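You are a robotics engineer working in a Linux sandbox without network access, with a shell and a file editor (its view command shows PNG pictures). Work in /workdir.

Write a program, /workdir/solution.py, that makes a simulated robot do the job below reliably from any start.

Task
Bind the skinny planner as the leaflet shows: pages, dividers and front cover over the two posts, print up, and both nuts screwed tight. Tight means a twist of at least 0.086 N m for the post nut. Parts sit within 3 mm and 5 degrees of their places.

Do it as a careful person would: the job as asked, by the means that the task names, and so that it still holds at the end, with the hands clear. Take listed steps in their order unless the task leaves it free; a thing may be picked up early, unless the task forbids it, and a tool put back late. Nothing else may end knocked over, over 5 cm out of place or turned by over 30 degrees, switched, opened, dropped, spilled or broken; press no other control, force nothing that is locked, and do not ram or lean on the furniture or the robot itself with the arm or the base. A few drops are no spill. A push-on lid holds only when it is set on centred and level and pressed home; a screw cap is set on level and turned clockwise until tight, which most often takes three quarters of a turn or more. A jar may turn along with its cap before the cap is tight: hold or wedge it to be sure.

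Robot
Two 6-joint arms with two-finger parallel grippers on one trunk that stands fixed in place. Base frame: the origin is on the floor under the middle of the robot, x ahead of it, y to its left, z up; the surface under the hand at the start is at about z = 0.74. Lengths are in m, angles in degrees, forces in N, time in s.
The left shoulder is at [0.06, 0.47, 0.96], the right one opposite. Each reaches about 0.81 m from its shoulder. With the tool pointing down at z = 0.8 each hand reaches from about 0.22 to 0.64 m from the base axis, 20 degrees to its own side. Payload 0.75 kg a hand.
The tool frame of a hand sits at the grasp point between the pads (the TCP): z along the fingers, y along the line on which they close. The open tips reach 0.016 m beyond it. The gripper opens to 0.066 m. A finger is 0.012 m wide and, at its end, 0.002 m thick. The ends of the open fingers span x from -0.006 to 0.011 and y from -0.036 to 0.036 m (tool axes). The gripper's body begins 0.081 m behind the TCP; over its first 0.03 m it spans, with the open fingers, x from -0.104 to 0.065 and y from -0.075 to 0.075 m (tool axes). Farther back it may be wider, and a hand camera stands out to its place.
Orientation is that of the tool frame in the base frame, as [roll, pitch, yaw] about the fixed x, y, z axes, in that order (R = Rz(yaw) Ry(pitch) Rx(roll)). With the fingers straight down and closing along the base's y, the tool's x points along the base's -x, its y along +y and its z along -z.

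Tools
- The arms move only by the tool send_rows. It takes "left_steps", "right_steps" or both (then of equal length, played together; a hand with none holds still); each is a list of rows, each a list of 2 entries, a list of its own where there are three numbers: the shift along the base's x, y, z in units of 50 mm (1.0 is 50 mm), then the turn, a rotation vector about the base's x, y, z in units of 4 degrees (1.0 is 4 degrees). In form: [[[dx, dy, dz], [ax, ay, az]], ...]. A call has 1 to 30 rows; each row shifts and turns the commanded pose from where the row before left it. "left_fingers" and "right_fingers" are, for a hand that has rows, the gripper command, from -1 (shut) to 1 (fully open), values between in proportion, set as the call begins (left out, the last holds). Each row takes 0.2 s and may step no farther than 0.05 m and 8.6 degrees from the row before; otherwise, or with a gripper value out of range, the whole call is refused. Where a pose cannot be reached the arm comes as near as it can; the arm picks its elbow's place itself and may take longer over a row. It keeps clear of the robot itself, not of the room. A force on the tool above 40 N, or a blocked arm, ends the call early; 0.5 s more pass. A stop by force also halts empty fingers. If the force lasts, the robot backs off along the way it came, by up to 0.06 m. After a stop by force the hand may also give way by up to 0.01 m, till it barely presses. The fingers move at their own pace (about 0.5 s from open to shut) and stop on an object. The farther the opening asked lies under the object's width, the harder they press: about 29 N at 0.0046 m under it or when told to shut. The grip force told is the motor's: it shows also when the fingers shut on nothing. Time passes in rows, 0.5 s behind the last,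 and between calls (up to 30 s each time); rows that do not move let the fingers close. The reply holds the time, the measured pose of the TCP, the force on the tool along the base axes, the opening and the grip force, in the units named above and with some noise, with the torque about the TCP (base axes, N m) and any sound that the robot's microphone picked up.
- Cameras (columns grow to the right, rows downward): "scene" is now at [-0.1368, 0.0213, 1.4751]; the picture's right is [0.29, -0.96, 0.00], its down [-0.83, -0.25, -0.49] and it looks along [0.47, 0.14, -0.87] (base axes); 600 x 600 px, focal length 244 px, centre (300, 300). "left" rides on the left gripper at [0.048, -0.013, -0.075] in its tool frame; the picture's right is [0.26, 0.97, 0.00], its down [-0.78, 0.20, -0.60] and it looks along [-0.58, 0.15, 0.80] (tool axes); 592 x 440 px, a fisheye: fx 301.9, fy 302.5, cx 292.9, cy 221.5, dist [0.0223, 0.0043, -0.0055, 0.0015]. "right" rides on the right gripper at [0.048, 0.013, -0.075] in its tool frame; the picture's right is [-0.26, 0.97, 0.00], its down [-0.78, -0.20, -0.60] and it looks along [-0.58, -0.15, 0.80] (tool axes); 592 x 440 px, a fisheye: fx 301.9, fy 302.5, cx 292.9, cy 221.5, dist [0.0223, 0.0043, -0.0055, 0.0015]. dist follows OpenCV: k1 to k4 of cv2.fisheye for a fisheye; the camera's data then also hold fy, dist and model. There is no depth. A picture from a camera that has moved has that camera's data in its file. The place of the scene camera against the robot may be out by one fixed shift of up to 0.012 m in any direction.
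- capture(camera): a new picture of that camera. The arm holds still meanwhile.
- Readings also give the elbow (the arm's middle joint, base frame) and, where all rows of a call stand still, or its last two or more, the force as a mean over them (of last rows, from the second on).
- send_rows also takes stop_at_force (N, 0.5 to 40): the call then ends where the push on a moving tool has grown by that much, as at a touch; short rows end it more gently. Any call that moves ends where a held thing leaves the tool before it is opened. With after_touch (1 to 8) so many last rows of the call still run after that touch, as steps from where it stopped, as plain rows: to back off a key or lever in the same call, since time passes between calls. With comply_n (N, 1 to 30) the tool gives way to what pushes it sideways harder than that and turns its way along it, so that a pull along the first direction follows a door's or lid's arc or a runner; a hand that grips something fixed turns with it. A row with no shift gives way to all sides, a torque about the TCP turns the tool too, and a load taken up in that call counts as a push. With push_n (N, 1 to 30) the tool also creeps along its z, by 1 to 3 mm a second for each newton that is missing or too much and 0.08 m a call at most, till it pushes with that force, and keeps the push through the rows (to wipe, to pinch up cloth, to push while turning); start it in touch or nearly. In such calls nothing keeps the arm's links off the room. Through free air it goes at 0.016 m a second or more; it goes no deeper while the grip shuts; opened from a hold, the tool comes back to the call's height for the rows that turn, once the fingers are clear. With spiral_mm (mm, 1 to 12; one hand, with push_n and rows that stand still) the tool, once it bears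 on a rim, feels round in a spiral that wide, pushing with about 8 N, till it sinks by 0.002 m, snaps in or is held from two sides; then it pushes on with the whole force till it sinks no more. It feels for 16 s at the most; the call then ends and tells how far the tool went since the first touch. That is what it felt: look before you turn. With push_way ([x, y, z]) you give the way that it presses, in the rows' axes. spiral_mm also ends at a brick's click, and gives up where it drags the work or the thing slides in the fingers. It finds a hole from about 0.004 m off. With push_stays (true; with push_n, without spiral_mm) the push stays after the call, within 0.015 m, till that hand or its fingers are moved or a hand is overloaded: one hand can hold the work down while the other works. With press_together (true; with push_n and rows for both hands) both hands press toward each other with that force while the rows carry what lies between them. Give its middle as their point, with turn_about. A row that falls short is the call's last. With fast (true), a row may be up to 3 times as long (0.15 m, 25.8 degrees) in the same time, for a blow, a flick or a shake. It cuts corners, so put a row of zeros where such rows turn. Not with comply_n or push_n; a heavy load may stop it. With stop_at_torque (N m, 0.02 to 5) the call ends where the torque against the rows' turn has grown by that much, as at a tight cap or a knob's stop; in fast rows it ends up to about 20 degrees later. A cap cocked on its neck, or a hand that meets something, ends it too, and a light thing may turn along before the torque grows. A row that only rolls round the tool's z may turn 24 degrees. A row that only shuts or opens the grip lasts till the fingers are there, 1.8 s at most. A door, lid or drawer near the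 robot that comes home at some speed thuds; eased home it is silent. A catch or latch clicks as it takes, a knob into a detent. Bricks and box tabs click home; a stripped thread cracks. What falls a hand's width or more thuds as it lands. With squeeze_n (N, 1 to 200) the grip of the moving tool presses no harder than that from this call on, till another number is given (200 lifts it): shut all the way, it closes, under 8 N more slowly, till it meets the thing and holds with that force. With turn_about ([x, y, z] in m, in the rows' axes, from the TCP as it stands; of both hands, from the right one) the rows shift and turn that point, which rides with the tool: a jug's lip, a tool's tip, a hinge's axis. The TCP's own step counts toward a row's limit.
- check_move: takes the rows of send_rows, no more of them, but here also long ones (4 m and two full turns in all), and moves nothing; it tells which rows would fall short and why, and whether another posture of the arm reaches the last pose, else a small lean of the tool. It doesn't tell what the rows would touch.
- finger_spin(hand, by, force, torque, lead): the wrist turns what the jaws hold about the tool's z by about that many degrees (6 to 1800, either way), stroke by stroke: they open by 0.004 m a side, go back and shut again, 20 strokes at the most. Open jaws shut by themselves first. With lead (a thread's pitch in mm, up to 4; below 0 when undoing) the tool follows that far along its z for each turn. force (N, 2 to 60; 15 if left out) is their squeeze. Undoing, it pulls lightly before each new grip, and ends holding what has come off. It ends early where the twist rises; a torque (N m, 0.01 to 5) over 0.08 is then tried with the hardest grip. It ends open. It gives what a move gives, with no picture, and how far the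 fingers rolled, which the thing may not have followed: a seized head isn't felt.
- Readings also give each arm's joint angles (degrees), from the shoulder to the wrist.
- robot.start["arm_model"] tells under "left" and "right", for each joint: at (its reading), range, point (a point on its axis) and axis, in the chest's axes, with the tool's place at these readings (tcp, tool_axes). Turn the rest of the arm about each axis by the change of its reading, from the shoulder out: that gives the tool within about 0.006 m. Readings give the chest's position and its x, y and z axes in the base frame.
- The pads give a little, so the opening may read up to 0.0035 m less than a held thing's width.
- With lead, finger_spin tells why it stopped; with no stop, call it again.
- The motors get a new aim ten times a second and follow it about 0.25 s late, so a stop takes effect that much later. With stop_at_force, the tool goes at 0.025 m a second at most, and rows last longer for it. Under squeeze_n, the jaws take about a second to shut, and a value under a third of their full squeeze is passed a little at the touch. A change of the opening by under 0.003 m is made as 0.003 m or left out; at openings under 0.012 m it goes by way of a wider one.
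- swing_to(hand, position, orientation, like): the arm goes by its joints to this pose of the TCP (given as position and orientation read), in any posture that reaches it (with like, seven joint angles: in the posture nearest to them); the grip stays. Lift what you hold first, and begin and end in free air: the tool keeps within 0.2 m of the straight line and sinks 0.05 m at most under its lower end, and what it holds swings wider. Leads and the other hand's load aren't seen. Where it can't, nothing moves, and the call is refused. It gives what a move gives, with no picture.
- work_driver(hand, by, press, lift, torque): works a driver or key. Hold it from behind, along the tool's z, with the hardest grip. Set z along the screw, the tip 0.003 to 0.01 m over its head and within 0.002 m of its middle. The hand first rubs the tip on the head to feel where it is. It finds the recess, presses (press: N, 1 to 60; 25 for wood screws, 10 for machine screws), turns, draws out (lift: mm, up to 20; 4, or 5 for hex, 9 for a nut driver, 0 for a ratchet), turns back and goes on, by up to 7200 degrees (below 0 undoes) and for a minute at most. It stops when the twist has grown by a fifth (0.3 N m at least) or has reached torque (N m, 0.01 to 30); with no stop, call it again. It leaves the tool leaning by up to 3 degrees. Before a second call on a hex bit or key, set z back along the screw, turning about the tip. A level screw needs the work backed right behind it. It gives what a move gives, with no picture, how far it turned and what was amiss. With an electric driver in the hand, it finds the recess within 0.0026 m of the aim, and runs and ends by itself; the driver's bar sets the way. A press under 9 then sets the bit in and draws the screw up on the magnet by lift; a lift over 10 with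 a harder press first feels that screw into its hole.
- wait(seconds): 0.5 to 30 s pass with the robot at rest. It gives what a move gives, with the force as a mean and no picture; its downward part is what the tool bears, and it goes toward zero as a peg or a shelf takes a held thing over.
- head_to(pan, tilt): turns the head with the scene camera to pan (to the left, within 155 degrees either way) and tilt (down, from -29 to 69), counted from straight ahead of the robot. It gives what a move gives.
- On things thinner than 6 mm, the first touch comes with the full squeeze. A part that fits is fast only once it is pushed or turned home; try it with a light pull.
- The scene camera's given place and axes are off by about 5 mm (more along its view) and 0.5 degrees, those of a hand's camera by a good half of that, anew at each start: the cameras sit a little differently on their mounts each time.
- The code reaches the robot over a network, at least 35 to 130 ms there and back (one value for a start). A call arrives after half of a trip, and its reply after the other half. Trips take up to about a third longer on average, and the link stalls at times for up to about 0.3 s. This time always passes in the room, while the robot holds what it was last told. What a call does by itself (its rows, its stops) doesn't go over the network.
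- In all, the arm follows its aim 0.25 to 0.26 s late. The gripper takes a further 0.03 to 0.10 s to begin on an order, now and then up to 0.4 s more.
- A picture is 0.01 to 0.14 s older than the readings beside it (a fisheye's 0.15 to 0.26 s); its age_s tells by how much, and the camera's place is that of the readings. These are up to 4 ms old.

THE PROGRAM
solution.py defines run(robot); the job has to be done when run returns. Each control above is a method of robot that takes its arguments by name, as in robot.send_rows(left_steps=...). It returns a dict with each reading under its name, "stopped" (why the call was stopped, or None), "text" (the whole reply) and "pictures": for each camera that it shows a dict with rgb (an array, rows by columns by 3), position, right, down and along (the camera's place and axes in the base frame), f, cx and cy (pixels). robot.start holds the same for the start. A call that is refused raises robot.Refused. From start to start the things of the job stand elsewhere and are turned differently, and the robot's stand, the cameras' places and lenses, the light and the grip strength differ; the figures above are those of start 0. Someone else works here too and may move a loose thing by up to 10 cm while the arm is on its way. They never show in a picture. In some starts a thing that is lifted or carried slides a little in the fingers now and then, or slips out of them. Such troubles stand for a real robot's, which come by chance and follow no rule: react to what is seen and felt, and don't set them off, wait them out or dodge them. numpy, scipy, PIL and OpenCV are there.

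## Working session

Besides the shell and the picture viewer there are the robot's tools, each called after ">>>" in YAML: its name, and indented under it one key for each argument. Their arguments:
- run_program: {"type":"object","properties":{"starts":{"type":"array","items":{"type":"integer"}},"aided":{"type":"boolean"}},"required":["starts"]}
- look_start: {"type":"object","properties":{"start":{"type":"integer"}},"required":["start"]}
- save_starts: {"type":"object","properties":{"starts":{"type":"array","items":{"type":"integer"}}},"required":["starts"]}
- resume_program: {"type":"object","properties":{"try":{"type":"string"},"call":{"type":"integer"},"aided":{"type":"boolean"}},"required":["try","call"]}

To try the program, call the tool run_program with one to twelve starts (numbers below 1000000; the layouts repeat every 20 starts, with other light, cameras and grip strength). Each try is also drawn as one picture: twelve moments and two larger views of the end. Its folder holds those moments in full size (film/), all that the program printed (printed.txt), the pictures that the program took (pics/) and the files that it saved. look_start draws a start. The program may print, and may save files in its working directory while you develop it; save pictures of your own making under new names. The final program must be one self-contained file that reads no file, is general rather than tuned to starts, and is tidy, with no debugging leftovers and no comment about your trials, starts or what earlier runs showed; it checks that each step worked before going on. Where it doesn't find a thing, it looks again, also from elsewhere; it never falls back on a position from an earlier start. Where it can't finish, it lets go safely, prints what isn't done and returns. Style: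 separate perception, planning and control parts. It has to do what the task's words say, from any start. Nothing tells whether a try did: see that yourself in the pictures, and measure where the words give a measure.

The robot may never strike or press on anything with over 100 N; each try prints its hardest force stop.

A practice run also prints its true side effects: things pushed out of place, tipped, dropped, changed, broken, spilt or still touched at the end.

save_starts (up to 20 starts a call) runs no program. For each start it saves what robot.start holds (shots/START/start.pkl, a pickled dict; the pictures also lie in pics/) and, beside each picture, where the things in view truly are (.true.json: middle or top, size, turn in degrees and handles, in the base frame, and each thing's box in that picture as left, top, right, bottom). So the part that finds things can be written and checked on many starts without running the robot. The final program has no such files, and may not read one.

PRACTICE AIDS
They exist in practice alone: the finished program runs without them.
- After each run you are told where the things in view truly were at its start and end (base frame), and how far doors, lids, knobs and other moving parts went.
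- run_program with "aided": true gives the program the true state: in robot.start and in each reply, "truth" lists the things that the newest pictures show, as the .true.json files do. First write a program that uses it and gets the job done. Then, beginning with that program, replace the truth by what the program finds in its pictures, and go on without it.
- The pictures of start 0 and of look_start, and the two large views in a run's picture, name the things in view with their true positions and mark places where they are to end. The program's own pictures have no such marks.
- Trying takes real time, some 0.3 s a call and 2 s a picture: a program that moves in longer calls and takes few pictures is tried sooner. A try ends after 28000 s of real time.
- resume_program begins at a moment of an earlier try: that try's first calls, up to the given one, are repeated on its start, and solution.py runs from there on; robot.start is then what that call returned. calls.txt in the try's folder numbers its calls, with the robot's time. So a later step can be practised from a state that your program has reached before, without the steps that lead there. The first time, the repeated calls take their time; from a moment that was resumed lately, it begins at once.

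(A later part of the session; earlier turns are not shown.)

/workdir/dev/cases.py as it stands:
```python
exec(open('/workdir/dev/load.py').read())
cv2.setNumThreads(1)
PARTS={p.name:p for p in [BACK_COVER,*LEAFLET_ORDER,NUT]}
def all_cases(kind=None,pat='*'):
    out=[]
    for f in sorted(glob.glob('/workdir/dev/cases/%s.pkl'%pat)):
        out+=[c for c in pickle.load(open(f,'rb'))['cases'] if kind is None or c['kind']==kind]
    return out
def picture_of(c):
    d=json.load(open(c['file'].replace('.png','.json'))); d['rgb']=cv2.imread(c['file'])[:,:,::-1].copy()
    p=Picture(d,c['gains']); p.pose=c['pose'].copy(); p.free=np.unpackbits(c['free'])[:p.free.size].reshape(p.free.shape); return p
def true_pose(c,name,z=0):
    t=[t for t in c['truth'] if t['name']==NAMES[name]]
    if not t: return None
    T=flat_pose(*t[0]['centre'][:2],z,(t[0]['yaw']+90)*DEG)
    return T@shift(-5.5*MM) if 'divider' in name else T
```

```bash
cd /workdir && cat dev/nuts.py; for r in $(ls runs | grep 018); do echo == $r; python dev/nuts.py $r | cut -c1-220; done 2>&1 | head -150
```

```text
"""nuts.py RUN : compact table of the nut stage"""
import sys,re
L=open('/workdir/runs/%s/trace.txt'%sys.argv[1]).read().split('\n')
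on=False; st={}; row=None
def T(l):
    d={}
    for m in re.finditer(r'(\w+)\((-?\d+),(-?\d+),(-?\d+)\|(-?\d+),t(\d+)\)',l):
        d.setdefault(m.group(1),[]).append(tuple(map(int,m.groups()[1:])))
    return d
hold=''
for l in L:
    if '> fit_nut' in l: on=True
    if not on or len(l)<20: continue
    t,c,p=l.split()[:3]; b=' '.join(l.split()[3:])
    if b.startswith('TRUE'):
        d=T(b); s=''
        if 'backcove' in d: st['b']=d['backcove'][0]
        bb=st.get('b',(0,0,0,0,0))
        for k in d:
            if 'tray' in k or 'leaf' in k: s+=' %s%s'%(k,d[k][0][:2]+d[k][0][3:4])
        if row or 'backcove' in d or s:
            n=' '.join('n(%d,%d,%d|%d t%d)'%(*x[:3],(x[3]-bb[3])%360,x[4]) for x in d.get('postnut',[]) if x[2]>760 or x[4]>5)
            print(row or t+' '+p,'b(%d,%d|%d)'%(bb[0],bb[1],bb[3]),n,s); row=None
    elif b.startswith('= take_hold'):
        m=re.search(r'nut \S* ?(\d+) .*T<(\S+) (\S+) (\S+)\|.*w(\S+) F(\[.*?\])',b)
        hold='P%s(%s %s %s) w%s F%s'%m.groups() if m else b
    elif b.startswith('= turn_nut'):
        m=re.search(r'turn_nut (\S+) (\S+) (\S+) -> \[(\S+), (\w+)\] Tz (\S+)',b)
        row='%s %s %s %3d/%3d %s Tz%s'%(t,p,hold.replace(', ',' '),float(m.group(4))*57.3,float(m.group(1))*57.3,'STOP' if m.group(5)=='True' else '    ',m.group(6))
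    elif re.match(r'> fit_nut|PRINT|NOTE|= sight_nut_on|= screw_down|> screw_down|> slide_home|= set_on',b):
        print(t,p,re.sub(r'\|-?0\.0 -?0\.0 ','|',b)[:120])
== 018_start200
740.3 p131 > fit_nut 0
770.9 p135 b(360,343|170)  
825.4 p137 = set_on left T<398.1 318.1 793.9|106.5> -> None err [-1.5 0.1 -3.2 0.3 1. 0. ]
825.4 p137 > screw_down T<396.6 318.3 789.9|106.5> 6
831.5 p137 P0(397.7 317.4 789.8) w13.8 F[0.9 -0.4 7.6] 270/269      Tz0.15 b(357,344|169) n(388,319,776|54 t0) 
844.2 p138 P6(397.8 319.6 787.0) w13.8 F[5.9 -1.3 2.7] 270/269      Tz0.14 b(357,346|168) n(389,320,775|146 t0) 
856.1 p139 P6(398.5 319.6 787.2) w13.8 F[6.8 -1.5 2.1] 269/269      Tz0.16 b(359,344|166) n(389,317,775|239 t0) 
868.9 p140 P6(397.9 318.7 787.7) w13.8 F[6.6 -2.2 3.0] 269/269      Tz0.16 b(358,346|167) n(389,320,774|331 t0) 
881.3 p141 P6(396.0 318.6 787.6) w13.8 F[-3.4 2.7 2.8] 270/269      Tz0.16 b(357,345|166) n(387,318,774|63 t0) 
892.6 p142 P6(397.5 318.2 787.1) w13.8 F[2.7 -0.9 3.5] 269/269      Tz0.20 b(357,345|166) n(388,319,773|157 t0) 
902.3 p143 P6(395.3 319.7 786.1) w13.8 F[-2.2 1.8 -0.4] 269/269      Tz0.20 b(358,345|166) n(389,318,772|249 t0) 
915.0 p144 P6(397.0 317.8 786.8) w13.6 F[4.4 -0.8 1.1]  91/ 90      Tz0.15 b(359,345|166) n(389,319,772|160 t0) 
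928.0 p145 P6(395.4 318.6 787.5) w13.8 F[-3.1 2.2 1.3]  91/ 90      Tz0.12 b(358,344|165) n(388,317,772|70 t0) 
940.7 p146 P6(397.3 318.7 788.2) w13.8 F[-2.1 2.1 6.0]  90/ 90      Tz0.16 b(359,343|164) n(389,315,772|343 t0) 
949.2 p147 P6(396.7 318.2 787.8) w13.6 F[1.6 0.7 6.6]  30/ 90 STOP Tz-0.15 b(360,342|166) n(390,315,772|315 t0) 
954.9 p148 P6(396.8 319.0 787.8) w13.6 F[-5.2 1.7 8.4]  11/ 90 STOP Tz-0.16 b(362,342|163) n(391,314,772|311 t0) 
957.2 p149 = screw_down -> True
964.3 p153 = sight_nut_on_post <398.9 314.8 776.8|106.0> -> <397.7 314.0 774.8|106.0>
964.3 p153 > fit_nut 1
995.1 p157 b(356,348|-9) n(324,372,772|312 t0)  pagetray(310, 518, -2)
1043.8 p161 = set_on left T<401.7 359.5 792.6|112.8> -> None err [-1.3 0.4 -1.7 0. 0.4 -0.2]
1046.5 p162 b(353,349|-8) n(320,372,772|311 t0) n(367,380,828|324 t0) 
1083.0 p162 = set_on left T<398.7 360.4 792.6|112.8> -> None err [-2.9 0.1 -4.3 -0.1 0.5 0.1]
1083.0 p162 > screw_down T<395.8 360.5 788.6|112.8> 6
1090.7 p162 P0(396.7 361.6 787.9) w13.8 F[1.0 1.1 5.8] 267/269      Tz0.12 b(350,350|-10) n(388,363,776|53 t0) 
1103.4 p163 P6(398.2 361.6 786.6) w13.4 F[8.9 -2.9 0.1] 267/269      Tz0.16 b(349,349|-11) n(388,361,775|144 t0) 
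1113.3 p164 P6(396.9 361.5 787.2) w13.8 F[7.6 -2.1 1.1] 267/269      Tz0.22 b(349,349|-11) n(388,361,775|233 t0) 
1124.5 p165 P6(396.4 361.1 786.4) w13.8 F[8.1 -2.4 0.0] 267/269      Tz0.20 b(349,349|-11) n(387,361,774|323 t0) 
1135.6 p166 P6(396.7 361.2 787.3) w13.6 F[7.6 -0.8 -0.5] 267/269      Tz0.11 b(349,349|-11) n(388,361,773|52 t0) 
1146.9 p167 P6(396.5 359.9 787.1) w13.6 F[7.8 -2.2 1.6] 267/269      Tz0.13 b(347,349|-11) n(386,360,773|140 t0) 
1159.5 p168 P6(395.7 360.7 786.4) w13.6 F[9.0 -2.4 1.6] 268/269      Tz0.10 b(348,349|-11) n(387,360,772|230 t0) 
1174.4 p169 P6(395.7 360.2 787.1) w13.6 F[7.9 -2.4 1.9]  90/ 90      Tz0.18 b(347,349|-11) n(386,360,772|139 t0) 
1186.9 p170 P6(395.7 360.8 787.5) w13.6 F[7.8 -1.1 1.4]  91/ 90      Tz0.10 b(346,348|-12) n(385,359,772|49 t0) 
1200.7 p171 P6(395.2 359.9 787.1) w13.4 F[2.5 0.2 1.9]  90/ 90      Tz0.18 b(346,349|-11) n(385,361,772|317 t0) 
1209.3 p172 P6(395.0 361.3 786.9) w13.4 F[3.9 -0.2 3.1]  28/ 90 STOP Tz-0.09 b(348,351|-12) n(317,377,772|312 t0) n(387,362,772|298 t0) 
1216.5 p173 P6(394.5 361.3 787.3) w13.8 F[-2.1 2.2 8.9]  36/ 90 STOP Tz-0.17 b(349,352|-12) n(318,377,772|312 t0) n(388,362,772|297 t0)  pagetray(310, 521, -2)
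1223.7 p174 P6(395.3 361.9 786.3) w13.8 F[1.2 1.9 8.4]  32/ 90 STOP Tz-0.13 b(349,351|-13) n(318,377,772|312 t0) n(388,362,772|297 t0) 
1226.2 p175 = screw_down -> True
1231.7 p177 = sight_nut_on_post <393.1 360.7 776.8|112.4> -> <394.6 360.9 780.6|112.4>
1231.7 p177 PRINT Setback: the nut doesn't sit tight on its post.
1231.7 p177 > fit_nut 1
1233.3 p179 = sight_nut_on_post <393.2 360.9 776.8|112.5> -> <394.6 360.8 784.0|112.5>
1244.6 p179 > screw_down T<394.6 360.8 794.0|112.5> 10.36
1246.2 p179 PRINT Setback: the fingers didn't close on the nut on its post.
1250.3 p179 > fit_nut 1
1251.8 p180 = sight_nut_on_post <393.1 360.8 776.8|112.4> -> <394.6 360.7 783.5|112.4>
1257.9 p180 > screw_down T<394.6 360.7 793.5|112.4> 9.643
1259.5 p180 PRINT Setback: the fingers didn't close on the nut on its post.
1263.6 p180 > fit_nut 1
1265.1 p181 = sight_nut_on_post <392.8 360.5 776.8|112.4> -> <394.2 360.3 783.6|112.4>
1273.8 p181 > screw_down T<394.2 360.3 793.6|112.4> 9.643
1275.3 p181 PRINT Setback: the fingers didn't close on the nut on its post.
1279.4 p181 > fit_nut 1
1281.0 p183 = sight_nut_on_post <393.2 361.3 776.8|112.5> -> <394.7 361.3 782.5|112.5>
1292.3 p183 > screw_down T<394.7 361.3 792.5|112.5> 8.214
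1293.9 p183 PRINT Setback: the fingers didn't close on the nut on its post.
1293.9 p183 PRINT ABORTED by dev cap
== 018_start202
659.0 p132 > fit_nut 0
690.3 p136 b(370,317|174)  
752.6 p141 = set_on left T<398.7 289.0 795.1|103.2> -> None err [-1.6 0.5 -4.1 0.4 0.6 0.1]
752.6 p141 > screw_down T<397.1 289.5 791.1|103.2> 6
758.7 p141 P0(396.8 290.2 789.7) w13.4 F[2.7 -2.2 2.7] 268/269      Tz0.04 b(369,320|172) n(402,297,776|160 t0) 
764.6 p142 PRINT Setback: the fingers didn't close on the nut on its post.
768.9 p142 > fit_nut 0
770.5 p143 b(369,325|177) n(403,305,776|150 t0) 
770.5 p144 = sight_nut_on_post <398.0 299.3 776.6|104.3> -> <397.5 299.7 786.3|104.3>
778.9 p144 > screw_down T<397.5 299.7 796.3|104.3> 13.93
781.1 p144 NOTE send_rows stopped in row 5 (left hand): the held thing left the tool; the commanded pose is now the measured one
781.1 p144 PRINT Setback: the fingers didn't close on the nut on its post.
785.0 p144 > fit_nut 0
786.6 p145 b(378,327|181) n(415,309,776|152 t0) 
786.6 p146 = sight_nut_on_post <408.2 304.1 776.7|105.6> -> <408.3 304.0 783.9|105.6>
801.4 p146 > screw_down T<408.3 304.0 793.9|105.6> 10.36
807.5 p146 P0(406.8 303.7 793.3) w13.4 F[3.3 -2.4 5.8] 267/269      Tz0.20 b(378,328|180) n(413,309,775|243 t0) 
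818.1 p147 P6(409.7 306.5 786.9) w13.7 F[10.1 -3.1 0.9] 267/269      Tz0.23 b(378,329|180) n(414,311,775|334 t0) 
830.4 p148 P6(409.5 304.8 786.1) w13.4 F[7.5 -2.2 -0.7] 267/269      Tz0.17 b(375,327|179) n(410,308,774|64 t0) 
842.7 p149 P6(407.7 304.2 785.7) w13.7 F[9.2 -4.1 0.6] 267/269      Tz0.16 b(376,328|181) n(412,311,774|154 t0) 
855.2 p150 P6(408.0 304.0 786.5) w13.4 F[8.1 -2.0 0.3] 267/269      Tz0.22 b(374,326|181) n(410,308,773|246 t0) 
867.1 p151 P6(407.8 303.7 786.9) w13.7 F[9.1 -3.7 0.7] 267/269      Tz0.17 b(375,328|180) n(411,310,772|335 t0) 
879.2 p152 P6(408.3 303.8 786.6) w13.4 F[6.5 -1.9 1.2] 268/269      Tz0.16 b(375,326|180) n(411,308,772|67 t0) 
886.4 p153 P6(407.4 303.7 787.8) w13.7 F[5.3 -1.5 3.6]   8/269 STOP Tz-0.03 b(374,315|197) n(414,308,772|56 t0) 
896.7 p154 P6(408.3 305.2 787.7) w13.9 F[-4.0 1.6 8.2]  84/ 90 STOP Tz-0.21 b(377,328|177) n(412,308,772|53 t0) 
903.8 p155 P6(409.2 305.4 787.4) w13.9 F[2.2 -0.4 9.5]  19/ 90 STOP Tz-0.20 b(381,326|176) n(415,305,772|52 t0) 
906.1 p156 = screw_down -> True
911.6 p157 = sight_nut_on_post <410.3 300.2 776.6|105.2> -> None
911.6 p157 PRINT Setback: the nut doesn't sit tight on its post.
911.6 p157 > fit_nut 0
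913.1 p159 = sight_nut_on_post <410.3 300.2 776.7|105.2> -> <409.6 299.9 783.7|105.2>
924.7 p159 > screw_down T<409.6 299.9 793.7|105.2> 10
926.3 p159 PRINT Setback: the fingers didn't close on the nut on its post.
930.6 p159 > fit_nut 0
932.2 p160 b(387,327|177) n(422,307,772|53 t0) 
932.2 p161 = sight_nut_on_post <417.0 301.9 776.7|105.9> -> <416.3 302.2 774.7|105.9>
955.9 p166 b(367,321|174) n(401,299,772|53 t0) 
961.3 p169 = sight_nut_on_post <395.8 293.9 776.7|103.4> -> None
1025.5 p175 = set_on left T<395.4 294.2 792.5|103.4> -> None err [-0. -0.1 0.4 0.1 0. -0. ]
1064.6 p176 = set_on left T<394.5 293.2 792.3|103.3> -> None err [ 0.2 -0.2 0.5 -0.1 0.1 0.1]
1091.0 p178 = set_on left T<393.8 293.0 792.4|103.2> -> None err [-0.6 0. 0.4 0. -0. -0.1]
1112.2 p180 = set_on left T<393.6 293.0 792.5|103.2> -> None err [-0.3 0. 0.1 -0.1 -0. 0.2]
1123.2 p182 = set_on left T<393.3 293.4 792.2|103.2> -> None err [-0.5 0.1 0.8 0.3 -0.4 0. ]
1123.2 p182 PRINT Setback: the nut didn't go onto its post.
1138.4 p182 > fit_nut 0
1143.8 p183 b(363,323|172) n(397,300,772|53 t0) 
1143.8 p184 = sight_nut_on_post <391.9 295.3 776.7|103.3> -> <391.0 295.3 780.0|103.3>
1155.2 p184 > screw_down T<391.0 295.3 790.0|103.3> 4.643
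1159.1 p184 P0(390.6 295.3 789.6) w13.7 F[2.8 -1.9 7.7]  97/269 STOP Tz-0.14 b(366,329|161) n(394,299,772|47 t0)  pagetray(313, 506, 3)
1167.4 p185 P6(391.9 295.7 787.8) w13.7 F[3.0 -1.7 8.7]  45/ 90 STOP Tz-0.27 b(372,328|158) n(398,298,772|46 t0) 
1174.5 p186 P6(392.2 296.2 786.0) w13.7 F[2.4 -1.0 3.9]  23/ 90 STOP Tz-0.11 b(368,325|160) n(395,296,772|46 t0) 
1176.9 p187 = screw_down -> True
1185.0 p190 = sight_nut_on_post <390.2 290.4 776.9|102.5> -> None
1185.0 p190 PRINT Setback: the nut doesn't sit tight on its post.
1185.0 p190 > fit_nut 0
1185.0 p190 PRINT ABORTED by dev cap
== 018_start203
406.7 p70 > fit_nut 0
431.6 p74 b(323,86|1)  
472.7 p78 = set_on left T<291.5 107.8 793.0|76.0> -> None err [-0.5 0.3 -3.5 0.3 0.2 -0.2]
472.7 p78 > screw_down T<291.0 108.1 789.0|76.0> 6
480.1 p78 P0(291.0 108.0 789.3) w13.7 F[1.3 -2.4 9.8] 269/269      Tz0.12 b(323,86|0) n(287,104,776|56 t0) 
491.6 p79 P6(290.7 107.6 788.7) w13.7 F[1.0 -2.0 6.3] 269/269      Tz0.07 b(323,86|0) n(287,104,775|148 t0) 
502.4 p80 P6(291.2 107.6 788.6) w13.7 F[0.0 1.3 5.5] 269/269      Tz0.11 b(323,86|0) n(287,104,775|239 t0) 
514.5 p81 P6(290.9 107.5 788.2) w13.7 F[-0.9 0.5 8.8] 269/269      Tz0.09 b(323,86|0) n(287,104,774|330 t0) 
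526.7 p82 P6(291.3 108.0 787.8) w13.7 F[-3.2 5.7 5.5] 269/269      Tz0.07 b(324,85|0) n(288,104,774|61 t0) 
538.5 p83 P6(290.8 107.3 787.6) w13.7 F[0.8 -1.8 6.6] 269/269      Tz0.06 b(323,85|0) n(287,104,773|151 t0) 
550.9 p84 P6(291.4 107.5 787.3) w13.7 F[-0.7 1.4 5.6] 269/269      Tz0.06 b(323,85|0) n(287,104,772|241 t0) 
564.2 p85 P6(291.2 107.3 787.2) w13.7 F[0.9 -1.8 6.9]  88/ 90      Tz0.18 b(323,85|0) n(288,104,772|153 t0) 
576.8 p86 P6(291.0 107.3 787.0) w13.7 F[-0.5 0.9 4.4]  89/ 90      Tz0.09 b(324,86|0) n(288,104,772|64 t0) 
589.4 p87 P6(290.9 107.4 786.9) w13.7 F[2.3 -4.7 6.7]  88/ 90      Tz0.18 b(322,86|0) n(287,105,772|335 t0) 
596.8 p88 P6(290.5 107.0 786.8) w13.7 F[2.3 -5.4 9.1]  22/ 90 STOP Tz-0.05 b(322,85|-4) n(287,106,772|315 t0) 
607.1 p89 P6(292.3 108.6 786.7) w13.8 F[0.5 0.0 4.0]  65/ 90 STOP Tz-0.18 b(322,85|-6) n(288,107,772|304 t0) 
617.0 p90 P6(292.1 109.8 787.9) w13.7 F[0.0 1.9 9.9]  64/ 90 STOP Tz-0.15 b(324,84|-5) n(290,106,772|301 t0) 
627.4 p91 P6(292.0 109.0 787.9) w13.7 F[-1.9 4.4 9.1]  70/ 90 STOP Tz-0.14 b(325,84|-3) n(290,104,772|300 t0) 
639.9 p92 P6(292.0 109.9 787.6) w13.7 F[-0.9 3.3 7.9]  92/ 90      Tz0.13 b(322,83|-4) n(287,104,772|299 t0) 
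646.5 p93 P6(292.4 108.6 787.6) w13.7 F[-1.4 3.2 8.3]  12/ 90 STOP Tz-0.08 b(322,83|-2) n(287,103,772|299 t0) 
652.3 p94 P6(291.7 108.5 786.8) w13.7 F[3.3 -3.6 6.5]  14/ 90 STOP Tz-0.09 b(322,83|-3) n(287,103,772|298 t0) 
654.5 p95 = screw_down -> True
660.0 p97 = sight_nut_on_post <290.2 106.5 777.3|75.8> -> None
660.0 p97 PRINT Setback: the nut doesn't sit tight on its post.
660.0 p97 > fit_nut 0
661.8 p98 = sight_nut_on_post <290.1 106.2 777.2|75.8> -> <290.9 106.7 778.7|75.8>
673.0 p98 > screw_down T<290.9 106.7 788.7|75.8> 2.143
676.0 p98 NOTE send_rows stopped in row 3 (left hand): the held thing left the tool; the commanded pose is now the measured one
676.0 p98 PRINT Setback: the turning of the nut was cut short (stopped in row 3 (left hand): the held thing left the tool; the com
680.4 p98 > fit_nut 0
683.9 p99 b(355,125|40) n(316,116,772|296 t0) 
686.5 p100 = sight_nut_on_post <319.5 118.7 777.1|79.9> -> None
717.3 p103 b(322,86|0) n(286,105,772|297 t0) 
815.8 p109 = set_on left T<289.4 109.5 792.7|75.9> -> None err [ 0.2 -0.2 0.9 0. -0.1 -0.2]
```

```bash
cd /workdir && for r in 018_start210 018_start217 018_start219 018_start214 018_start207; do echo == $r; python dev/nuts.py $r | cut -c1-170 | grep -v "269/269  \|26[6-9]/269  \|270/269  "; done 2>&1 | head -170; cat dev/t_nut3.py
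```

```text
== 018_start210
518.1 p98 > fit_nut 0
547.1 p102 b(314,-7|-2)  
577.6 p106 = set_on left T<281.0 9.2 794.2|71.0> -> None err [-1. 0.8 -2.7 0.2 0.2 0.1]
577.6 p106 > screw_down T<280.0 10.0 790.2|71.0> 6
671.2 p113 P6(280.7 8.9 787.8) w14.0 F[-1.4 5.6 6.5]  89/ 90      Tz0.15 b(313,-10|-3) n(278,11,772|250 t0) 
685.0 p114 P6(280.4 10.1 787.6) w14.0 F[-0.8 3.6 7.0]  89/ 90      Tz0.15 b(312,-10|-3) n(277,11,772|161 t0) 
697.3 p115 P6(279.6 10.5 787.9) w14.0 F[-0.3 0.2 9.7]  89/ 90      Tz0.14 b(311,-9|-3) n(276,11,772|81 t0) 
709.8 p116 P6(280.0 9.0 788.1) w13.7 F[0.5 0.5 7.3]  79/ 90 STOP Tz-0.10 b(314,-11|-6) n(280,11,772|60 t0) 
722.3 p117 P6(281.0 9.9 789.0) w13.7 F[0.7 -1.8 11.2]  91/ 90      Tz0.09 b(311,-10|-7) n(277,13,772|57 t0) 
732.8 p118 P6(280.8 11.9 787.5) w13.7 F[-1.3 5.5 8.7]  74/ 90 STOP Tz-0.17 b(313,-10|-7) n(280,13,772|55 t0) 
745.6 p119 P6(280.8 10.8 788.9) w13.7 F[-1.1 2.5 9.0]  84/ 90 STOP Tz-0.15 b(314,-9|-8) n(281,15,772|47 t0) 
756.4 p120 P6(281.1 10.8 789.0) w14.0 F[0.7 0.8 11.9]  65/ 90 STOP Tz-0.12 b(314,-9|-6) n(280,13,772|47 t0) 
759.5 p121 = screw_down -> False
766.0 p123 = sight_nut_on_post <281.9 11.8 777.0|71.0> -> <282.4 11.9 775.0|71.0>
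766.0 p123 PRINT Setback: the nut doesn't sit tight on its post.
766.0 p123 > fit_nut 0
767.6 p124 = sight_nut_on_post <282.0 11.8 777.1|71.0> -> <282.5 11.8 775.1|71.0>
773.7 p124 > screw_down T<282.5 11.8 785.1|71.0> 0
783.9 p124 P0(281.4 13.4 783.7) w14.0 F[0.3 -3.4 9.9]  91/ 90      Tz0.18 b(312,-7|-7) n(279,16,772|317 t0) 
795.6 p125 P6(284.0 13.7 787.3) w14.0 F[2.9 -3.6 6.3]  80/ 90 STOP Tz-0.16 b(318,-8|-10) n(285,16,772|318 t0) 
805.8 p126 P6(284.3 11.7 789.4) w14.0 F[1.9 -3.7 11.1]  65/ 90 STOP Tz-0.10 b(317,-9|-8) n(283,14,772|318 t0) 
816.3 p127 P6(282.7 12.5 788.8) w14.0 F[0.2 0.7 11.2]  66/ 90 STOP Tz-0.10 b(316,-10|-9) n(283,14,772|318 t0) 
829.3 p128 P6(282.5 13.3 788.8) w14.0 F[-2.7 7.3 10.0]  84/ 90 STOP Tz-0.08 b(315,-11|-11) n(283,14,772|318 t0) 
832.3 p129 = screw_down -> False
838.5 p130 = sight_nut_on_post <284.1 11.5 777.0|71.2> -> None
838.5 p130 PRINT Setback: the nut doesn't sit tight on its post.
838.5 p130 > fit_nut 0
840.1 p131 = sight_nut_on_post <284.3 11.5 777.1|71.2> -> <285.6 11.8 778.6|71.2>
848.5 p131 > screw_down T<285.6 11.8 788.6|71.2> 2.143
853.3 p131 NOTE send_rows stopped in row 6 (left hand): the held thing left the tool; the commanded pose is now the measured one
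853.3 p131 PRINT Setback: the turning of the nut was cut short (stopped in row 6 (left hand): the held thing left the tool; the com
857.8 p131 > fit_nut 0
863.5 p132 b(320,-24|-5) n(285,-2,772|318 t0)  covetray(393, -185, 6)
868.2 p134 = sight_nut_on_post <287.0 -4.6 777.1|70.7> -> <288.3 -4.1 779.1|70.7>
882.4 p134 > screw_down T<288.3 -4.1 789.1|70.7> 2.857
887.1 p134 NOTE send_rows stopped in row 5 (left hand): the held thing left the tool; the commanded pose is now the measured one
887.1 p134 PRINT Setback: the turning of the nut was cut short (stopped in row 5 (left hand): the held thing left the tool; the com
891.4 p134 > fit_nut 0
896.5 p135 b(335,-35|6) n(297,-21,772|318 t0)  covetray(394, -188, 6)
898.9 p136 = sight_nut_on_post <298.8 -23.5 777.1|71.0> -> <300.0 -23.0 779.6|71.0>
928.9 p141 b(322,-24|-1) n(286,-4,772|318 t0)  covetray(395, -192, 7)
933.0 p142 = sight_nut_on_post <287.8 -7.0 777.0|70.7> -> <288.8 -6.7 779.0|70.7>
939.6 p142 > screw_down T<288.8 -6.7 789.0|70.7> 2.857
945.2 p142 P0(287.9 -3.7 788.6) w13.7 F[-1.8 2.3 10.0] 206/269 STOP Tz-0.13 b(317,-26|-10) n(285,-2,772|190 t0) 
953.6 p143 NOTE send_rows stopped in row 4 (left hand): the held thing left the tool; the commanded pose is now the measured one
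953.6 p143 PRINT Setback: the turning of the nut was cut short (stopped in row 4 (left hand): the held thing left the tool; the com
957.7 p143 > fit_nut 0
959.5 p144 b(340,2|-6) n(306,24,772|193 t0) 
962.1 p147 = sight_nut_on_post <308.0 21.1 776.8|74.1> -> <309.2 21.7 778.8|74.1>
983.7 p149 b(321,-24|-2) n(285,-4,772|193 t0) 
987.9 p152 = sight_nut_on_post <286.9 -6.4 777.0|70.6> -> <288.0 -6.0 777.5|70.6>
1000.4 p152 > screw_down T<288.0 -6.0 787.5|70.6> 0.7143
1009.8 p152 P0(288.0 -5.7 786.8) w14.0 F[4.6 -9.5 8.0]  91/ 90      Tz0.15 b(314,-27|-10) n(281,-2,771|184 t0) 
1022.6 p153 P6(288.6 -5.2 784.2) w13.7 F[5.2 -11.6 3.1]  90/ 90 STOP Tz0.01 b(305,-35|-20) n(278,-5,772|183 t0)  covetray(395, -206, 8)
1033.1 p154 P6(287.5 -7.5 788.8) w14.0 F[1.1 -6.2 11.1]  75/ 90 STOP Tz-0.11 b(309,-36|-19) n(281,-6,772|187 t0) 
1039.7 p155 P6(289.7 -5.7 789.4) w13.7 F[-1.1 3.6 10.7]  12/ 90 STOP Tz-0.16 b(314,-38|-17) n(285,-9,772|186 t0) 
1042.9 p156 = screw_down -> True
1051.0 p158 = sight_nut_on_post <286.8 -11.4 777.0|70.4> -> <287.3 -11.3 779.2|70.4>
1051.0 p158 > fit_nut 1
1078.4 p161 b(319,-24|178) n(355,-43,772|187 t0) 
1261.2 p206 PRINT Setback: the nut can't be found or reached.
1261.2 p206 > fit_nut 1
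1449.7 p247 PRINT Setback: the nut can't be found or reached.
1449.7 p247 > fit_nut 1
1449.7 p247 PRINT ABORTED by dev cap
== 018_start217
610.1 p124 > fit_nut 0
638.1 p128 b(358,33|-6)  
675.5 p133 = set_on left T<317.7 50.5 792.7|74.9> -> None err [-1.1 0.8 -3.1 0.4 0.3 0.3]
675.5 p133 > screw_down T<316.7 51.3 788.7|74.9> 6
769.0 p140 P6(316.6 51.4 786.8) w13.5 F[0.6 0.0 4.4]  89/ 90      Tz0.11 b(354,31|-12) n(323,56,772|74 t0) 
779.1 p141 P6(316.5 52.4 786.8) w13.5 F[-0.6 2.8 4.0]  90/ 90      Tz0.12 b(353,30|-11) n(322,56,772|343 t0) 
793.1 p142 P6(316.0 51.8 786.6) w13.5 F[4.7 -4.8 6.5]  90/ 90      Tz0.12 b(352,31|-12) n(321,56,772|254 t0) 
800.9 p143 P6(315.8 51.9 786.9) w13.5 F[3.7 -4.7 6.1]  23/ 90 STOP Tz-0.22 b(353,30|-12) n(322,56,772|234 t0) 
812.2 p144 P6(317.1 53.1 787.2) w13.8 F[-0.1 1.2 8.1]  86/ 90 STOP Tz-0.17 b(358,30|-14) n(327,57,772|232 t0) 
821.6 p145 NOTE send_rows stopped in row 12 (left hand): the held thing left the tool; the commanded pose is now the measured one
821.6 p145 PRINT Setback: the turning of the nut was cut short (stopped in row 12 (left hand): the held thing left the tool; the co
826.0 p145 > fit_nut 0
829.2 p146 b(412,76|34) n(372,71,772|231 t0) 
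831.9 p148 = sight_nut_on_post <365.9 64.8 776.8|80.3> -> None
859.8 p153 b(366,31|-6) n(332,53,772|232 t0) 
882.4 p156 PRINT Setback: the fingers didn't close on the nut.
888.2 p156 > fit_nut 0
896.2 p158 = sight_nut_on_post <325.6 47.9 776.5|75.5> -> <326.4 48.4 775.3|75.5>
903.6 p158 > screw_down T<326.4 48.4 785.3|75.5> 0
910.6 p158 P0(326.2 49.0 784.2) w13.8 F[-2.1 1.3 5.7]  91/ 90      Tz0.12 b(365,31|-13) n(334,58,772|178 t0) n(323,-127,754|163 t90) 
921.8 p159 NOTE send_rows stopped in row 14 (left hand): the held thing left the tool; the commanded pose is now the measured one
921.8 p159 PRINT Setback: the turning of the nut was cut short (stopped in row 14 (left hand): the held thing left the tool; the co
925.9 p159 > fit_nut 0
929.7 p160 b(396,38|-2) n(361,58,772|178 t0) n(323,-130,754|152 t90)  covetray(424, -143, 2)
932.3 p161 = sight_nut_on_post <354.6 52.8 776.9|78.5> -> <355.5 53.5 776.7|78.5>
959.3 p166 b(364,29|-6) n(330,51,772|179 t0) n(323,-130,754|156 t90) 
963.7 p167 = sight_nut_on_post <323.6 46.1 776.8|75.2> -> None
1088.4 p206 PRINT Setback: the nut can't be found or reached.
1088.4 p206 > fit_nut 0
1094.6 p207 = sight_nut_on_post <323.7 45.6 776.9|75.1> -> <324.5 46.0 775.9|75.1>
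1101.9 p207 > screw_down T<324.5 46.0 785.9|75.1> 0
1111.7 p207 P0(323.2 47.5 785.2) w13.8 F[1.2 -3.0 9.9]  91/ 90      Tz0.09 b(363,28|-12) n(332,53,772|146 t0) n(323,-130,754|162 t90) 
1121.9 p208 P6(325.7 48.7 786.5) w13.8 F[0.6 0.8 4.4]  51/ 90 STOP Tz-0.13 b(365,28|-12) n(334,54,772|145 t0) n(323,-130,754|162 t90) 
1131.1 p209 NOTE send_rows stopped in row 10 (left hand): the held thing left the tool; the commanded pose is now the measured one
1131.1 p209 PRINT Setback: the turning of the nut was cut short (stopped in row 10 (left hand): the held thing left the tool; the co
1135.2 p209 > fit_nut 0
1138.2 p210 b(391,44|-27) n(367,76,772|146 t0) n(323,-130,754|177 t90) 
1140.8 p212 = sight_nut_on_post <360.2 70.5 776.9|80.2> -> <360.9 71.0 776.7|80.2>
1163.0 p214 b(366,26|-7) n(332,48,772|146 t0) n(323,-130,754|157 t90) 
1167.5 p216 = sight_nut_on_post <325.7 42.8 776.8|75.2> -> <326.4 43.2 777.0|75.2>
1174.6 p216 > screw_down T<326.4 43.2 787.0|75.2> 0.3571
1183.5 p216 P0(325.7 46.0 786.1) w13.8 F[1.1 -1.1 11.5]  91/ 90      Tz0.32 b(361,20|-21) n(334,50,772|146 t0) n(322,-142,754|352 t90)  covetray(421, -156, 3)
1196.9 p217 P6(327.0 45.8 785.3) w13.5 F[-4.8 8.9 3.7]  91/ 90      Tz0.17 b(360,15|-27) n(336,48,772|146 t0) n(322,-150,754|358 t90)  covetray(421, -166, 3)
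1207.3 p218 P6(327.8 43.6 787.2) w13.5 F[2.3 -2.0 6.1]  65/ 90 STOP Tz-0.09 b(359,16|-30) n(337,50,772|146 t0) n(322,-154,754|1 t90)  covetray(420, -170, 4)
1215.2 p219 NOTE send_rows stopped in row 9 (left hand): the held thing left the tool; the commanded pose is now the measured one
1215.2 p219 PRINT Setback: the turning of the nut was cut short (stopped in row 9 (left hand): the held thing left the tool; the com
1219.3 p219 > fit_nut 0
1222.1 p220 b(390,46|-66) n(392,86,772|146 t0) n(322,-154,754|37 t90) 
1224.8 p222 = sight_nut_on_post <385.7 81.2 776.9|83.2> -> <386.4 81.5 774.9|83.2>
1249.3 p225 b(364,27|-6) n(330,49,772|146 t0) n(322,-154,754|337 t90) 
1253.7 p227 = sight_nut_on_post <323.5 43.6 776.8|75.0> -> <324.5 44.2 776.3|75.0>
1263.7 p227 > screw_down T<324.5 44.2 786.3|75.0> 0
1271.4 p227 P0(322.8 46.7 785.3) w13.8 F[-4.0 7.3 9.8]  75/ 90 STOP Tz-0.12 b(348,15|-33) n(328,50,772|146 t0) n(322,-154,754|4 t90) 
1284.2 p228 P6(325.6 45.0 788.8) w13.5 F[-0.1 0.1 11.0]  91/ 90      Tz0.16 b(352,15|-33) n(332,50,772|146 t0) n(322,-154,754|4 t90) 
1292.4 p229 NOTE send_rows stopped in row 9 (left hand): the held thing left the tool; the commanded pose is now the measured one
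1292.4 p229 PRINT Setback: the turning of the nut was cut short (stopped in row 9 (left hand): the held thing left the tool; the com
1292.4 p229 PRINT ABORTED by dev cap
== 018_start219
892.5 p117 > fit_nut 0
923.6 p121 b(363,71|-9)  
958.0 p123 = set_on left T<325.5 96.6 792.7|79.8> -> None err [-1.4 0.3 -3.5 0. 0.1 0.2]
958.0 p123 > screw_down T<324.1 96.9 788.7|79.8> 6
1053.9 p130 P6(323.6 98.0 786.7) w13.5 F[0.4 0.0 5.1]  89/ 90      Tz0.18 b(360,70|-12) n(328,95,772|80 t0) 
1067.2 p131 P6(324.0 96.4 787.2) w13.5 F[1.7 -2.5 6.2]  89/ 90      Tz0.16 b(360,69|-12) n(329,95,772|349 t0) 
1079.6 p132 P6(323.9 97.1 787.0) w13.5 F[0.0 -0.1 6.8]  89/ 90      Tz0.22 b(359,70|-12) n(327,95,772|259 t0) 
1087.4 p133 P6(324.0 96.9 787.2) w13.5 F[-2.2 5.6 4.8]  27/ 90 STOP Tz-0.20 b(360,69|-15) n(329,96,772|242 t0) 
1097.2 p134 P6(324.9 97.6 787.3) w13.8 F[-1.0 2.8 5.6]  57/ 90 STOP Tz-0.12 b(361,69|-15) n(331,96,772|235 t0) 
1107.8 p135 P6(325.8 98.3 788.4) w13.8 F[-4.5 7.3 10.1]  65/ 90 STOP Tz-0.17 b(363,70|-15) n(333,97,772|231 t0) 
1118.1 p136 P6(325.6 97.8 789.2) w13.5 F[-1.7 4.9 8.8]  63/ 90 STOP Tz-0.14 b(362,70|-14) n(332,97,772|228 t0) 
1126.3 p137 NOTE send_rows stopped in row 8 (left hand): the held thing left the tool; the commanded pose is now the measured one
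1126.3 p137 PRINT Setback: the turning of the nut was cut short (stopped in row 8 (left hand): the held thing left the tool; the com
1130.6 p137 > fit_nut 0
1133.3 p138 b(387,143|49) n(350,128,772|228 t0) 
1135.9 p140 = sight_nut_on_post <344.4 130.2 777.1|84.2> -> <345.3 131.0 780.1|84.2>
1166.5 p145 b(362,74|-10) n(330,98,772|228 t0) 
1171.2 p146 = sight_nut_on_post <324.4 100.7 777.0|79.9> -> None
1343.9 p184 PRINT Setback: the nut can't be found or reached.
1343.9 p184 > fit_nut 0
1350.2 p185 = sight_nut_on_post <324.3 100.5 777.1|79.9> -> <325.2 101.0 775.8|79.9>
1360.7 p185 > screw_down T<325.2 101.0 785.8|79.9> 0
1369.8 p185 P0(324.3 102.1 785.1) w13.8 F[-0.6 0.0 4.9]  91/ 90      Tz0.10 b(355,72|-18) n(327,101,772|178 t0) 
1382.2 p186 P6(326.0 102.8 785.6) w13.5 F[-2.1 3.6 1.6]  91/ 90      Tz0.16 b(337,61|-60) n(335,102,772|178 t0)  covetray(396, -139, 1)
1395.1 p187 P6(326.6 101.6 786.5) w13.5 F[1.8 -1.3 1.6]  91/ 90      Tz0.11 b(297,77|239) n(332,98,772|177 t0) 
1408.5 p188 P6(325.9 101.6 787.3) w13.5 F[0.7 0.1 3.9]  91/ 90      Tz0.21 b(297,128|161) n(325,98,772|178 t0) 
1411.7 p189 = screw_down -> False
1420.2 p193 = sight_nut_on_post <321.6 101.9 777.3|79.7> -> <320.6 101.7 775.3|79.7>
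1420.2 p193 PRINT Setback: the nut doesn't sit tight on its post.
1420.2 p193 > fit_nut 0
1422.0 p194 = sight_nut_on_post <321.5 101.7 777.1|79.7> -> <320.4 101.4 775.1|79.7>
1449.8 p197 b(402,326|161) n(430,297,772|178 t0) 
1456.0 p200 = sight_nut_on_post <425.6 300.3 776.8|109.4> -> <424.9 299.6 781.1|109.4>
1463.5 p200 > screw_down T<424.9 299.6 791.1|109.4> 6.071
1501.8 p202 PRINT ABORTED by dev cap
== 018_start214
== 018_start207
312.0 p76 > fit_nut 0
336.9 p81 b(334,208|-14)  
365.2 p85 = set_on left T<306.9 233.4 792.6|90.0> -> None err [-1.5 0.3 -1.1 0.1 0.4 0.4]
376.1 p87 = set_on left T<308.1 232.6 792.8|90.1> -> None err [-1.6 -0.6 -1.4 0. 0.5 -0.1]
391.8 p89 = set_on left T<307.8 232.6 793.0|90.0> -> None err [-1.5 1.1 -3.9 0.2 0.3 0.4]
391.8 p89 > screw_down T<306.3 233.7 789.0|90.0> 6
482.4 p96 P6(306.4 233.9 787.4) w13.6 F[0.3 -0.5 3.8]  89/ 90      Tz0.19 b(329,207|-20) n(302,237,772|66 t0) 
494.7 p97 P6(305.8 233.9 787.4) w13.6 F[2.8 -1.2 5.8]  89/ 90      Tz0.21 b(329,207|-20) n(302,237,772|336 t0) 
exec(open('/workdir/dev/load.py').read())
C={(c[0],c[1]):c for c in pickle.load(open('/workdir/dev/nutcases.pkl','rb'))}
rows=pickle.load(open('/workdir/dev/nutrows.pkl','rb'))
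rng=np.random.default_rng(0)
def crop(r):
    run,p,f,w,post,P,sup,on=C[r[0],r[1]]; q=r[2]
    pic=load_hand(f,'left',w)
    seat=P@shift(*POSTS[q])@shift(z=NUT.thickness+((r[5] or .772)-.772))
    u=pic.pixels_of(seat[:3,3]); k=3
    pic.image=255*(pic.image.clip(0,255)/255)**.6
    im=overlay(pic,inverse(pic.pose)@seat,np.vstack([NUT.edges[::3],NUT_BORE[::2]]),k=k,col=(0,255,0))
    im=cv2.copyMakeBorder(im,150,150,150,150,cv2.BORDER_CONSTANT)
    x,y=(u*k+150).astype(int); c=im[y-110:y+110,x-110:x+110].copy()
    cv2.putText(c,'%s p%d s%.2f h%.1f'%(r[0][-3:],r[1],r[6],r[7]),(2,12),0,.45,(255,255,0))
    return c
ims=[]
for sel in (lambda r:r[3]<.03,lambda r:r[3]>.03 and r[4]<15,lambda r:r[3]>.03 and r[4]>=15):
    R=[r for r in rows if sel(r) and r[5] and r[6]<.33]
    ims+=[crop(R[i]) for i in rng.choice(len(R),8,replace=False)]
R=[r for r in rows if not r[5] and np.log((r[8][0]+10)/(r[8][2]+10))>.42]
ims+=[crop(R[i]) for i in rng.choice(len(R),8,replace=False)]
tile(ims,8)
```

```bash
cd /workdir && ls runs/018_start203 runs/015_start8; cat runs/018_start203/printed.txt | tail -20; cat dev/x9.py | head -120
```

```text
runs/015_start8:
calls.txt
film
film.png
log.pkl
pics
printed.txt
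solution.py

runs/018_start203:
calls.txt
film
film.png
log.pkl
pics
printed.txt
solution.py
trace.txt
Setback: the nut doesn't sit tight on its post.
Setback: the turning of the nut was cut short (stopped in row 3 (left hand): the held thing left the tool; the commanded pose is now the measured one).
Setback: the nut didn't go onto its post.
Setback: the turning of the nut was cut short (stopped in row 9 (left hand): the held thing left the tool; the commanded pose is now the measured one).
Setback: the turning of the nut was cut short (stopped in row 7 (left hand): the held thing left the tool; the commanded pose is now the measured one).
Setback: the nut didn't go onto its post.
Setback: the turning of the nut was cut short (stopped in row 18 (left hand): the held thing left the tool; the commanded pose is now the measured one).
Setback: the turning of the nut was cut short (stopped in row 5 (left hand): the held thing left the tool; the commanded pose is now the measured one).
ABORTED by dev cap
import re
def run(robot):
    A={h:Arm(robot,h) for h in ('left','right')}; out=open('out.txt','w')
    for h,xs,ys,yaws,z in [('left',(.17,.19,.21,.23,.25),(-.07,0,.07,.14),(45,225,0,90),.76),('right',(.17,.19,.21,.23,.25),(-.07,0,.07),(45,225,0,90),.76),('left',(.19,.21,.23,.25),(.34,.42,.5,.57),(0,90,180,270),.765)]:
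        arm=A[h]; other=A['left' if h=='right' else 'right']
        other.move(flat_pose(.28,.42*(1 if h=='right' else -1),.97,0)@DOWN,pace=.04)
        for yaw in yaws:
            for y in ys:
                o='%s yaw %3d y %.2f: '%(h,yaw,y)
                for x in xs:
                    q=arm.model.reach(flat_pose(x,y,z,yaw*DEG)@DOWN)
                    if q is None: o+=' [none]'; continue
                    qa=arm.model.reach(flat_pose(x,y,.82,yaw*DEG)@DOWN)
                    if qa is None: qa=q
                    r=robot.check_move(**{h+'_steps':arm.rows([(arm.aim+qa)/2,qa,q])})
                    out.write('%s %s %s %s %s\n'%(h,yaw,x,y,r))
                    o+=' [ok]' if 'every row' in r['text'] else ' [%s]'%' '.join(re.findall(r'row \d: ([^;]*);',r['text'])[-1:])[:22]
                print(o)
```

```bash
cd /workdir && cat dev/t_nut.py dev/t_nut2.py dev/t_m2.py dev/t_plan.py dev/t_drop.py
```

```text
exec(open('/workdir/dev/load.py').read())
cv2.setNumThreads(1)
COVER=LEAFLET_ORDER[-1]
def cases():
    for s in (200,202,203,205,207,209,210,217,219):
        run='018_start%d'%s
        for p,cam,f,T,w,i in captures(run):
            if cam!='left' or w is None: continue
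            b=[t for t in T if t['name']=='striped front cover' and .763<t['centre'][2]<.767 and t['tilt']==0]
            if not b: continue
            yield run,p,f,T,w,flat_pose(*b[0]['centre'][:2],.767,(b[0]['yaw']+90)*DEG)
def near_edges(post):
    E=COVER.edges
    return E[np.linalg.norm(E[:,:2]-POSTS[post][:2],axis=1)<60*MM]
out=[]
for run,p,f,T,w,P in cases():
    d=json.load(open(f.replace('.png','.json')))
    if d['position'][2]>.93 or np.hypot(*(np.array(d['position'])-P[:3,3])[:2])>.13: continue
    pic=load_hand(f,'left',w)
    nuts=[t for t in T if t['name']=='post nut']
    post=int(np.argmin([np.hypot(*(carry(P,q)-carry(pic.pose@inverse(told_mount('left')),[0,0,0]))[:2]) for q in POSTS]))
    E=near_edges(post) if w<.03 else COVER.edges
    fit=best_fit(pic,E,[shift(x*MM,y*MM,3*MM)@P for x in (-6,0,6) for y in (-6,0,6)],[6*MM]*3+[2*DEG,2*DEG,4*DEG],SHEET_REACHES)
    fit=fit_edges(pic,E,fit.place,[6*MM]*3+[2*DEG,2*DEG,4*DEG],(3,2,2))
    on=[[t['centre'][2] for t in nuts if np.hypot(*(carry(P,q)[:2]-t['centre'][:2]))<.004 and t['centre'][2]<.785] for q in POSTS]
    out.append((run,p,f,w,post,fit.place,fit.support,[o[0] if o else None for o in on]))
pickle.dump(out,open('/workdir/dev/nutcases.pkl','wb'))
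print(len(out)); 
for lo,hi in ((0,.02),(.02,.03),(.03,.07)): print(lo,np.percentile([o[6] for o in out if lo<o[3]<=hi],[0,5,25,50,100]),len([o for o in out if lo<o[3]<=hi]))
exec(open('/workdir/dev/load.py').read())
cv2.setNumThreads(1)
C=pickle.load(open('/workdir/dev/nutcases.pkl','rb'))
rows=[]
for run,p,f,w,post,P,sup,on in C:
    if sup<.8 or w<.02: continue
    pic=load_hand(f,'left',w)
    for q in (0,1):
        seat=P@shift(*POSTS[q])@shift(z=NUT.thickness+((on[q] or .772)-.772))
        ring=carry(seat,circle_edges(0,0,7.3)[:,:3])
        if pic.shows(pic.pixels_of(ring)).mean()<.8: continue
        eye=carry(inverse(seat),pic.pose[:3,3]); obl=np.degrees(np.arctan2(np.hypot(*eye[:2]),eye[2]))
        if obl>40: continue
        res=[]
        for E in (np.vstack([NUT.edges,NUT_BORE]),np.vstack([circle_edges(0,0,7.2,count=40),circle_edges(0,0,2.75,-1,20)])):
            b=best_fit(pic,E,[seat@shift(x*MM,y*MM) for x,y in ((0,0),(1,0),(-1,0),(0,1),(0,-1))],[1*MM,1*MM,1*MM,1e-4,1e-4,1e-4],(4,3,2,2))
            res.append(b)
        px=pic.pixels_of(carry(seat,[circle_edges(0,0,5,count=24)[:,:3]]))
        col=pic.sample(px)[0]
        rows.append((run,p,q,w,obl,on[q],res[0].support,(inverse(seat)@res[0].place)[:3,3]*1e3,col,res[1].support,(inverse(seat)@res[1].place)[:3,3]*1e3))
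pickle.dump(rows,open('/workdir/dev/nutrows.pkl','wb'))
def brass(c): return np.percentile(np.maximum(np.log((c[:,0]+10)/(c[:,2]+10)),(c[:,0]-130)/100),30)
for name,sel in (('regrip',lambda r:r[3]<.03),('steep',lambda r:r[3]>.03 and r[4]<15),('oblique',lambda r:r[3]>.03 and r[4]>=15)):
    R=[r for r in rows if sel(r)]
    A=[r for r in R if r[5]]; B=[r for r in R if not r[5]]
    print(name,len(A),len(B))
    for k in (6,9):
        print(' present support',np.percentile([r[k] for r in A],[0,2,10,50,100]),'off',np.percentile([np.linalg.norm(r[k+1][:2]) for r in A],[50,90,98,100]))
        if B: print(' absent support',np.percentile([r[k] for r in B],[0,50,90,98,100]))
    print(' brass',np.percentile([brass(r[8]) for r in A],[0,2,10,50,100]),B and np.percentile([brass(r[8]) for r in B],[0,50,90,98,100]))
exec(open('/workdir/dev/cases.py').read())
C={(c['run'][-3:],c['p']):c for c in all_cases('measure')}
ims=[]
for k in sys.argv[1:]:
    a,b=k.split(':'); c=C[a,int(b)]; p=picture_of(c); p.pose=c['pose_after']; part=PARTS[c['args'][0]]
    ims.append(overlay(p,inverse(p.pose)@(c['result'] if c['result'] is not None else c['args'][1]),part.edges,k=1))
tile(ims,3)
exec(open('/workdir/dev/load.py').read())
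import time
class A:
    def __init__(s,st,h):
        s.hand=h; chest=pose(nearest_rotation(np.array(st["chest axes"]).T), st["chest position"]); s.chain=Chain(st['arm_model'][h],chest); s.model=ArmModel(s.chain,np.eye(4))
for s in map(int,sys.argv[1:]):
    st=start(s); T=all_truth(s); L,R=A(st,'left'),A(st,'right'); b=Bench()
    for p in LEAFLET_ORDER: b.places[p]=[true_place(T,p)]
    b.planner=true_place(T,BACK_COVER)
    b.trays=[at_height(b.places[p][0]@inverse(TRAY_SLOTS[1]),.75) for p in (LEAFLET_ORDER[0],LEAFLET_ORDER[5])]
    b.places[NUT]=sorted([flat_pose(*t['centre'][:2],.756,0) for t in T if 'nut' in t['name']],key=lambda p:-p[1,3])
    o='%2d'%s; t=time.time()
    for k,p in enumerate(LEAFLET_ORDER+[NUT,NUT]):
        P=b.places[p].pop(0); goal=at_height(b.planner,POST_TOP_Z+p.thickness) if p is not NUT else nut_goal(L.model,b.posts()[k-6])
        o+=' |'
        for _ in range(3):
            leg=next(plan_route(b,L,[L,R],p,P,goal),None)
            if leg is None: o+=' NONE'; break
            lean=np.degrees(np.arctan2(leg.hold[0,2],leg.hold[2,2]))
            o+=' %s%.1f'%(leg.arm.hand[0],leg.cost)+('/%d'%round(lean) if abs(lean)>1 else '')+('F' if leg.hold[1,1]<0 else '')+('s' if abs(leg.hold[0,3])>.01 else '')
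            if leg.is_last: break
            P=leg.end; l=inverse(min(b.trays,key=lambda t:apart(t,P)))@P; o+='@%d,%d,%d'%(round(l[0,3]*1e3),round(l[1,3]*1e3),round(yaw_of(l)/DEG) if p is not NUT else 0)
        if p is not NUT: b.bind(p,goal)
    print(o,'%.0fs'%(time.time()-t),flush=True)
exec(open('/workdir/dev/load.py').read())
import time
run,name=sys.argv[1:3]; part=[p for p in [BACK_COVER]+LEAFLET_ORDER if p.name.startswith(name)][0]
C=captures(run)
for p in map(int,sys.argv[3:]):
    _,cam,f,T,w,c=C[p-1]; pic=load_hand(f,cam,w); tt=[(t['centre'],t['yaw']+90,t['tilt']) for t in T if t['name']==NAMES[part.name]]
    t0=time.time()
    if pic.pose[2,3]>1: r=[show(q) for q in spot_sheets(pic,part,.763,area_round(pic.pose,.3) if cam!='scene' else WORK_AREA,PLAUSIBLE,True)]
    else:
        fit=sight_sheet(pic,part,flat_pose(*pic.pose[:2,3],.756,0)); r=fit and (round(fit.support,2),show(fit.place))
    print(p,cam,tt,r,'%.1fs'%(time.time()-t0))
```

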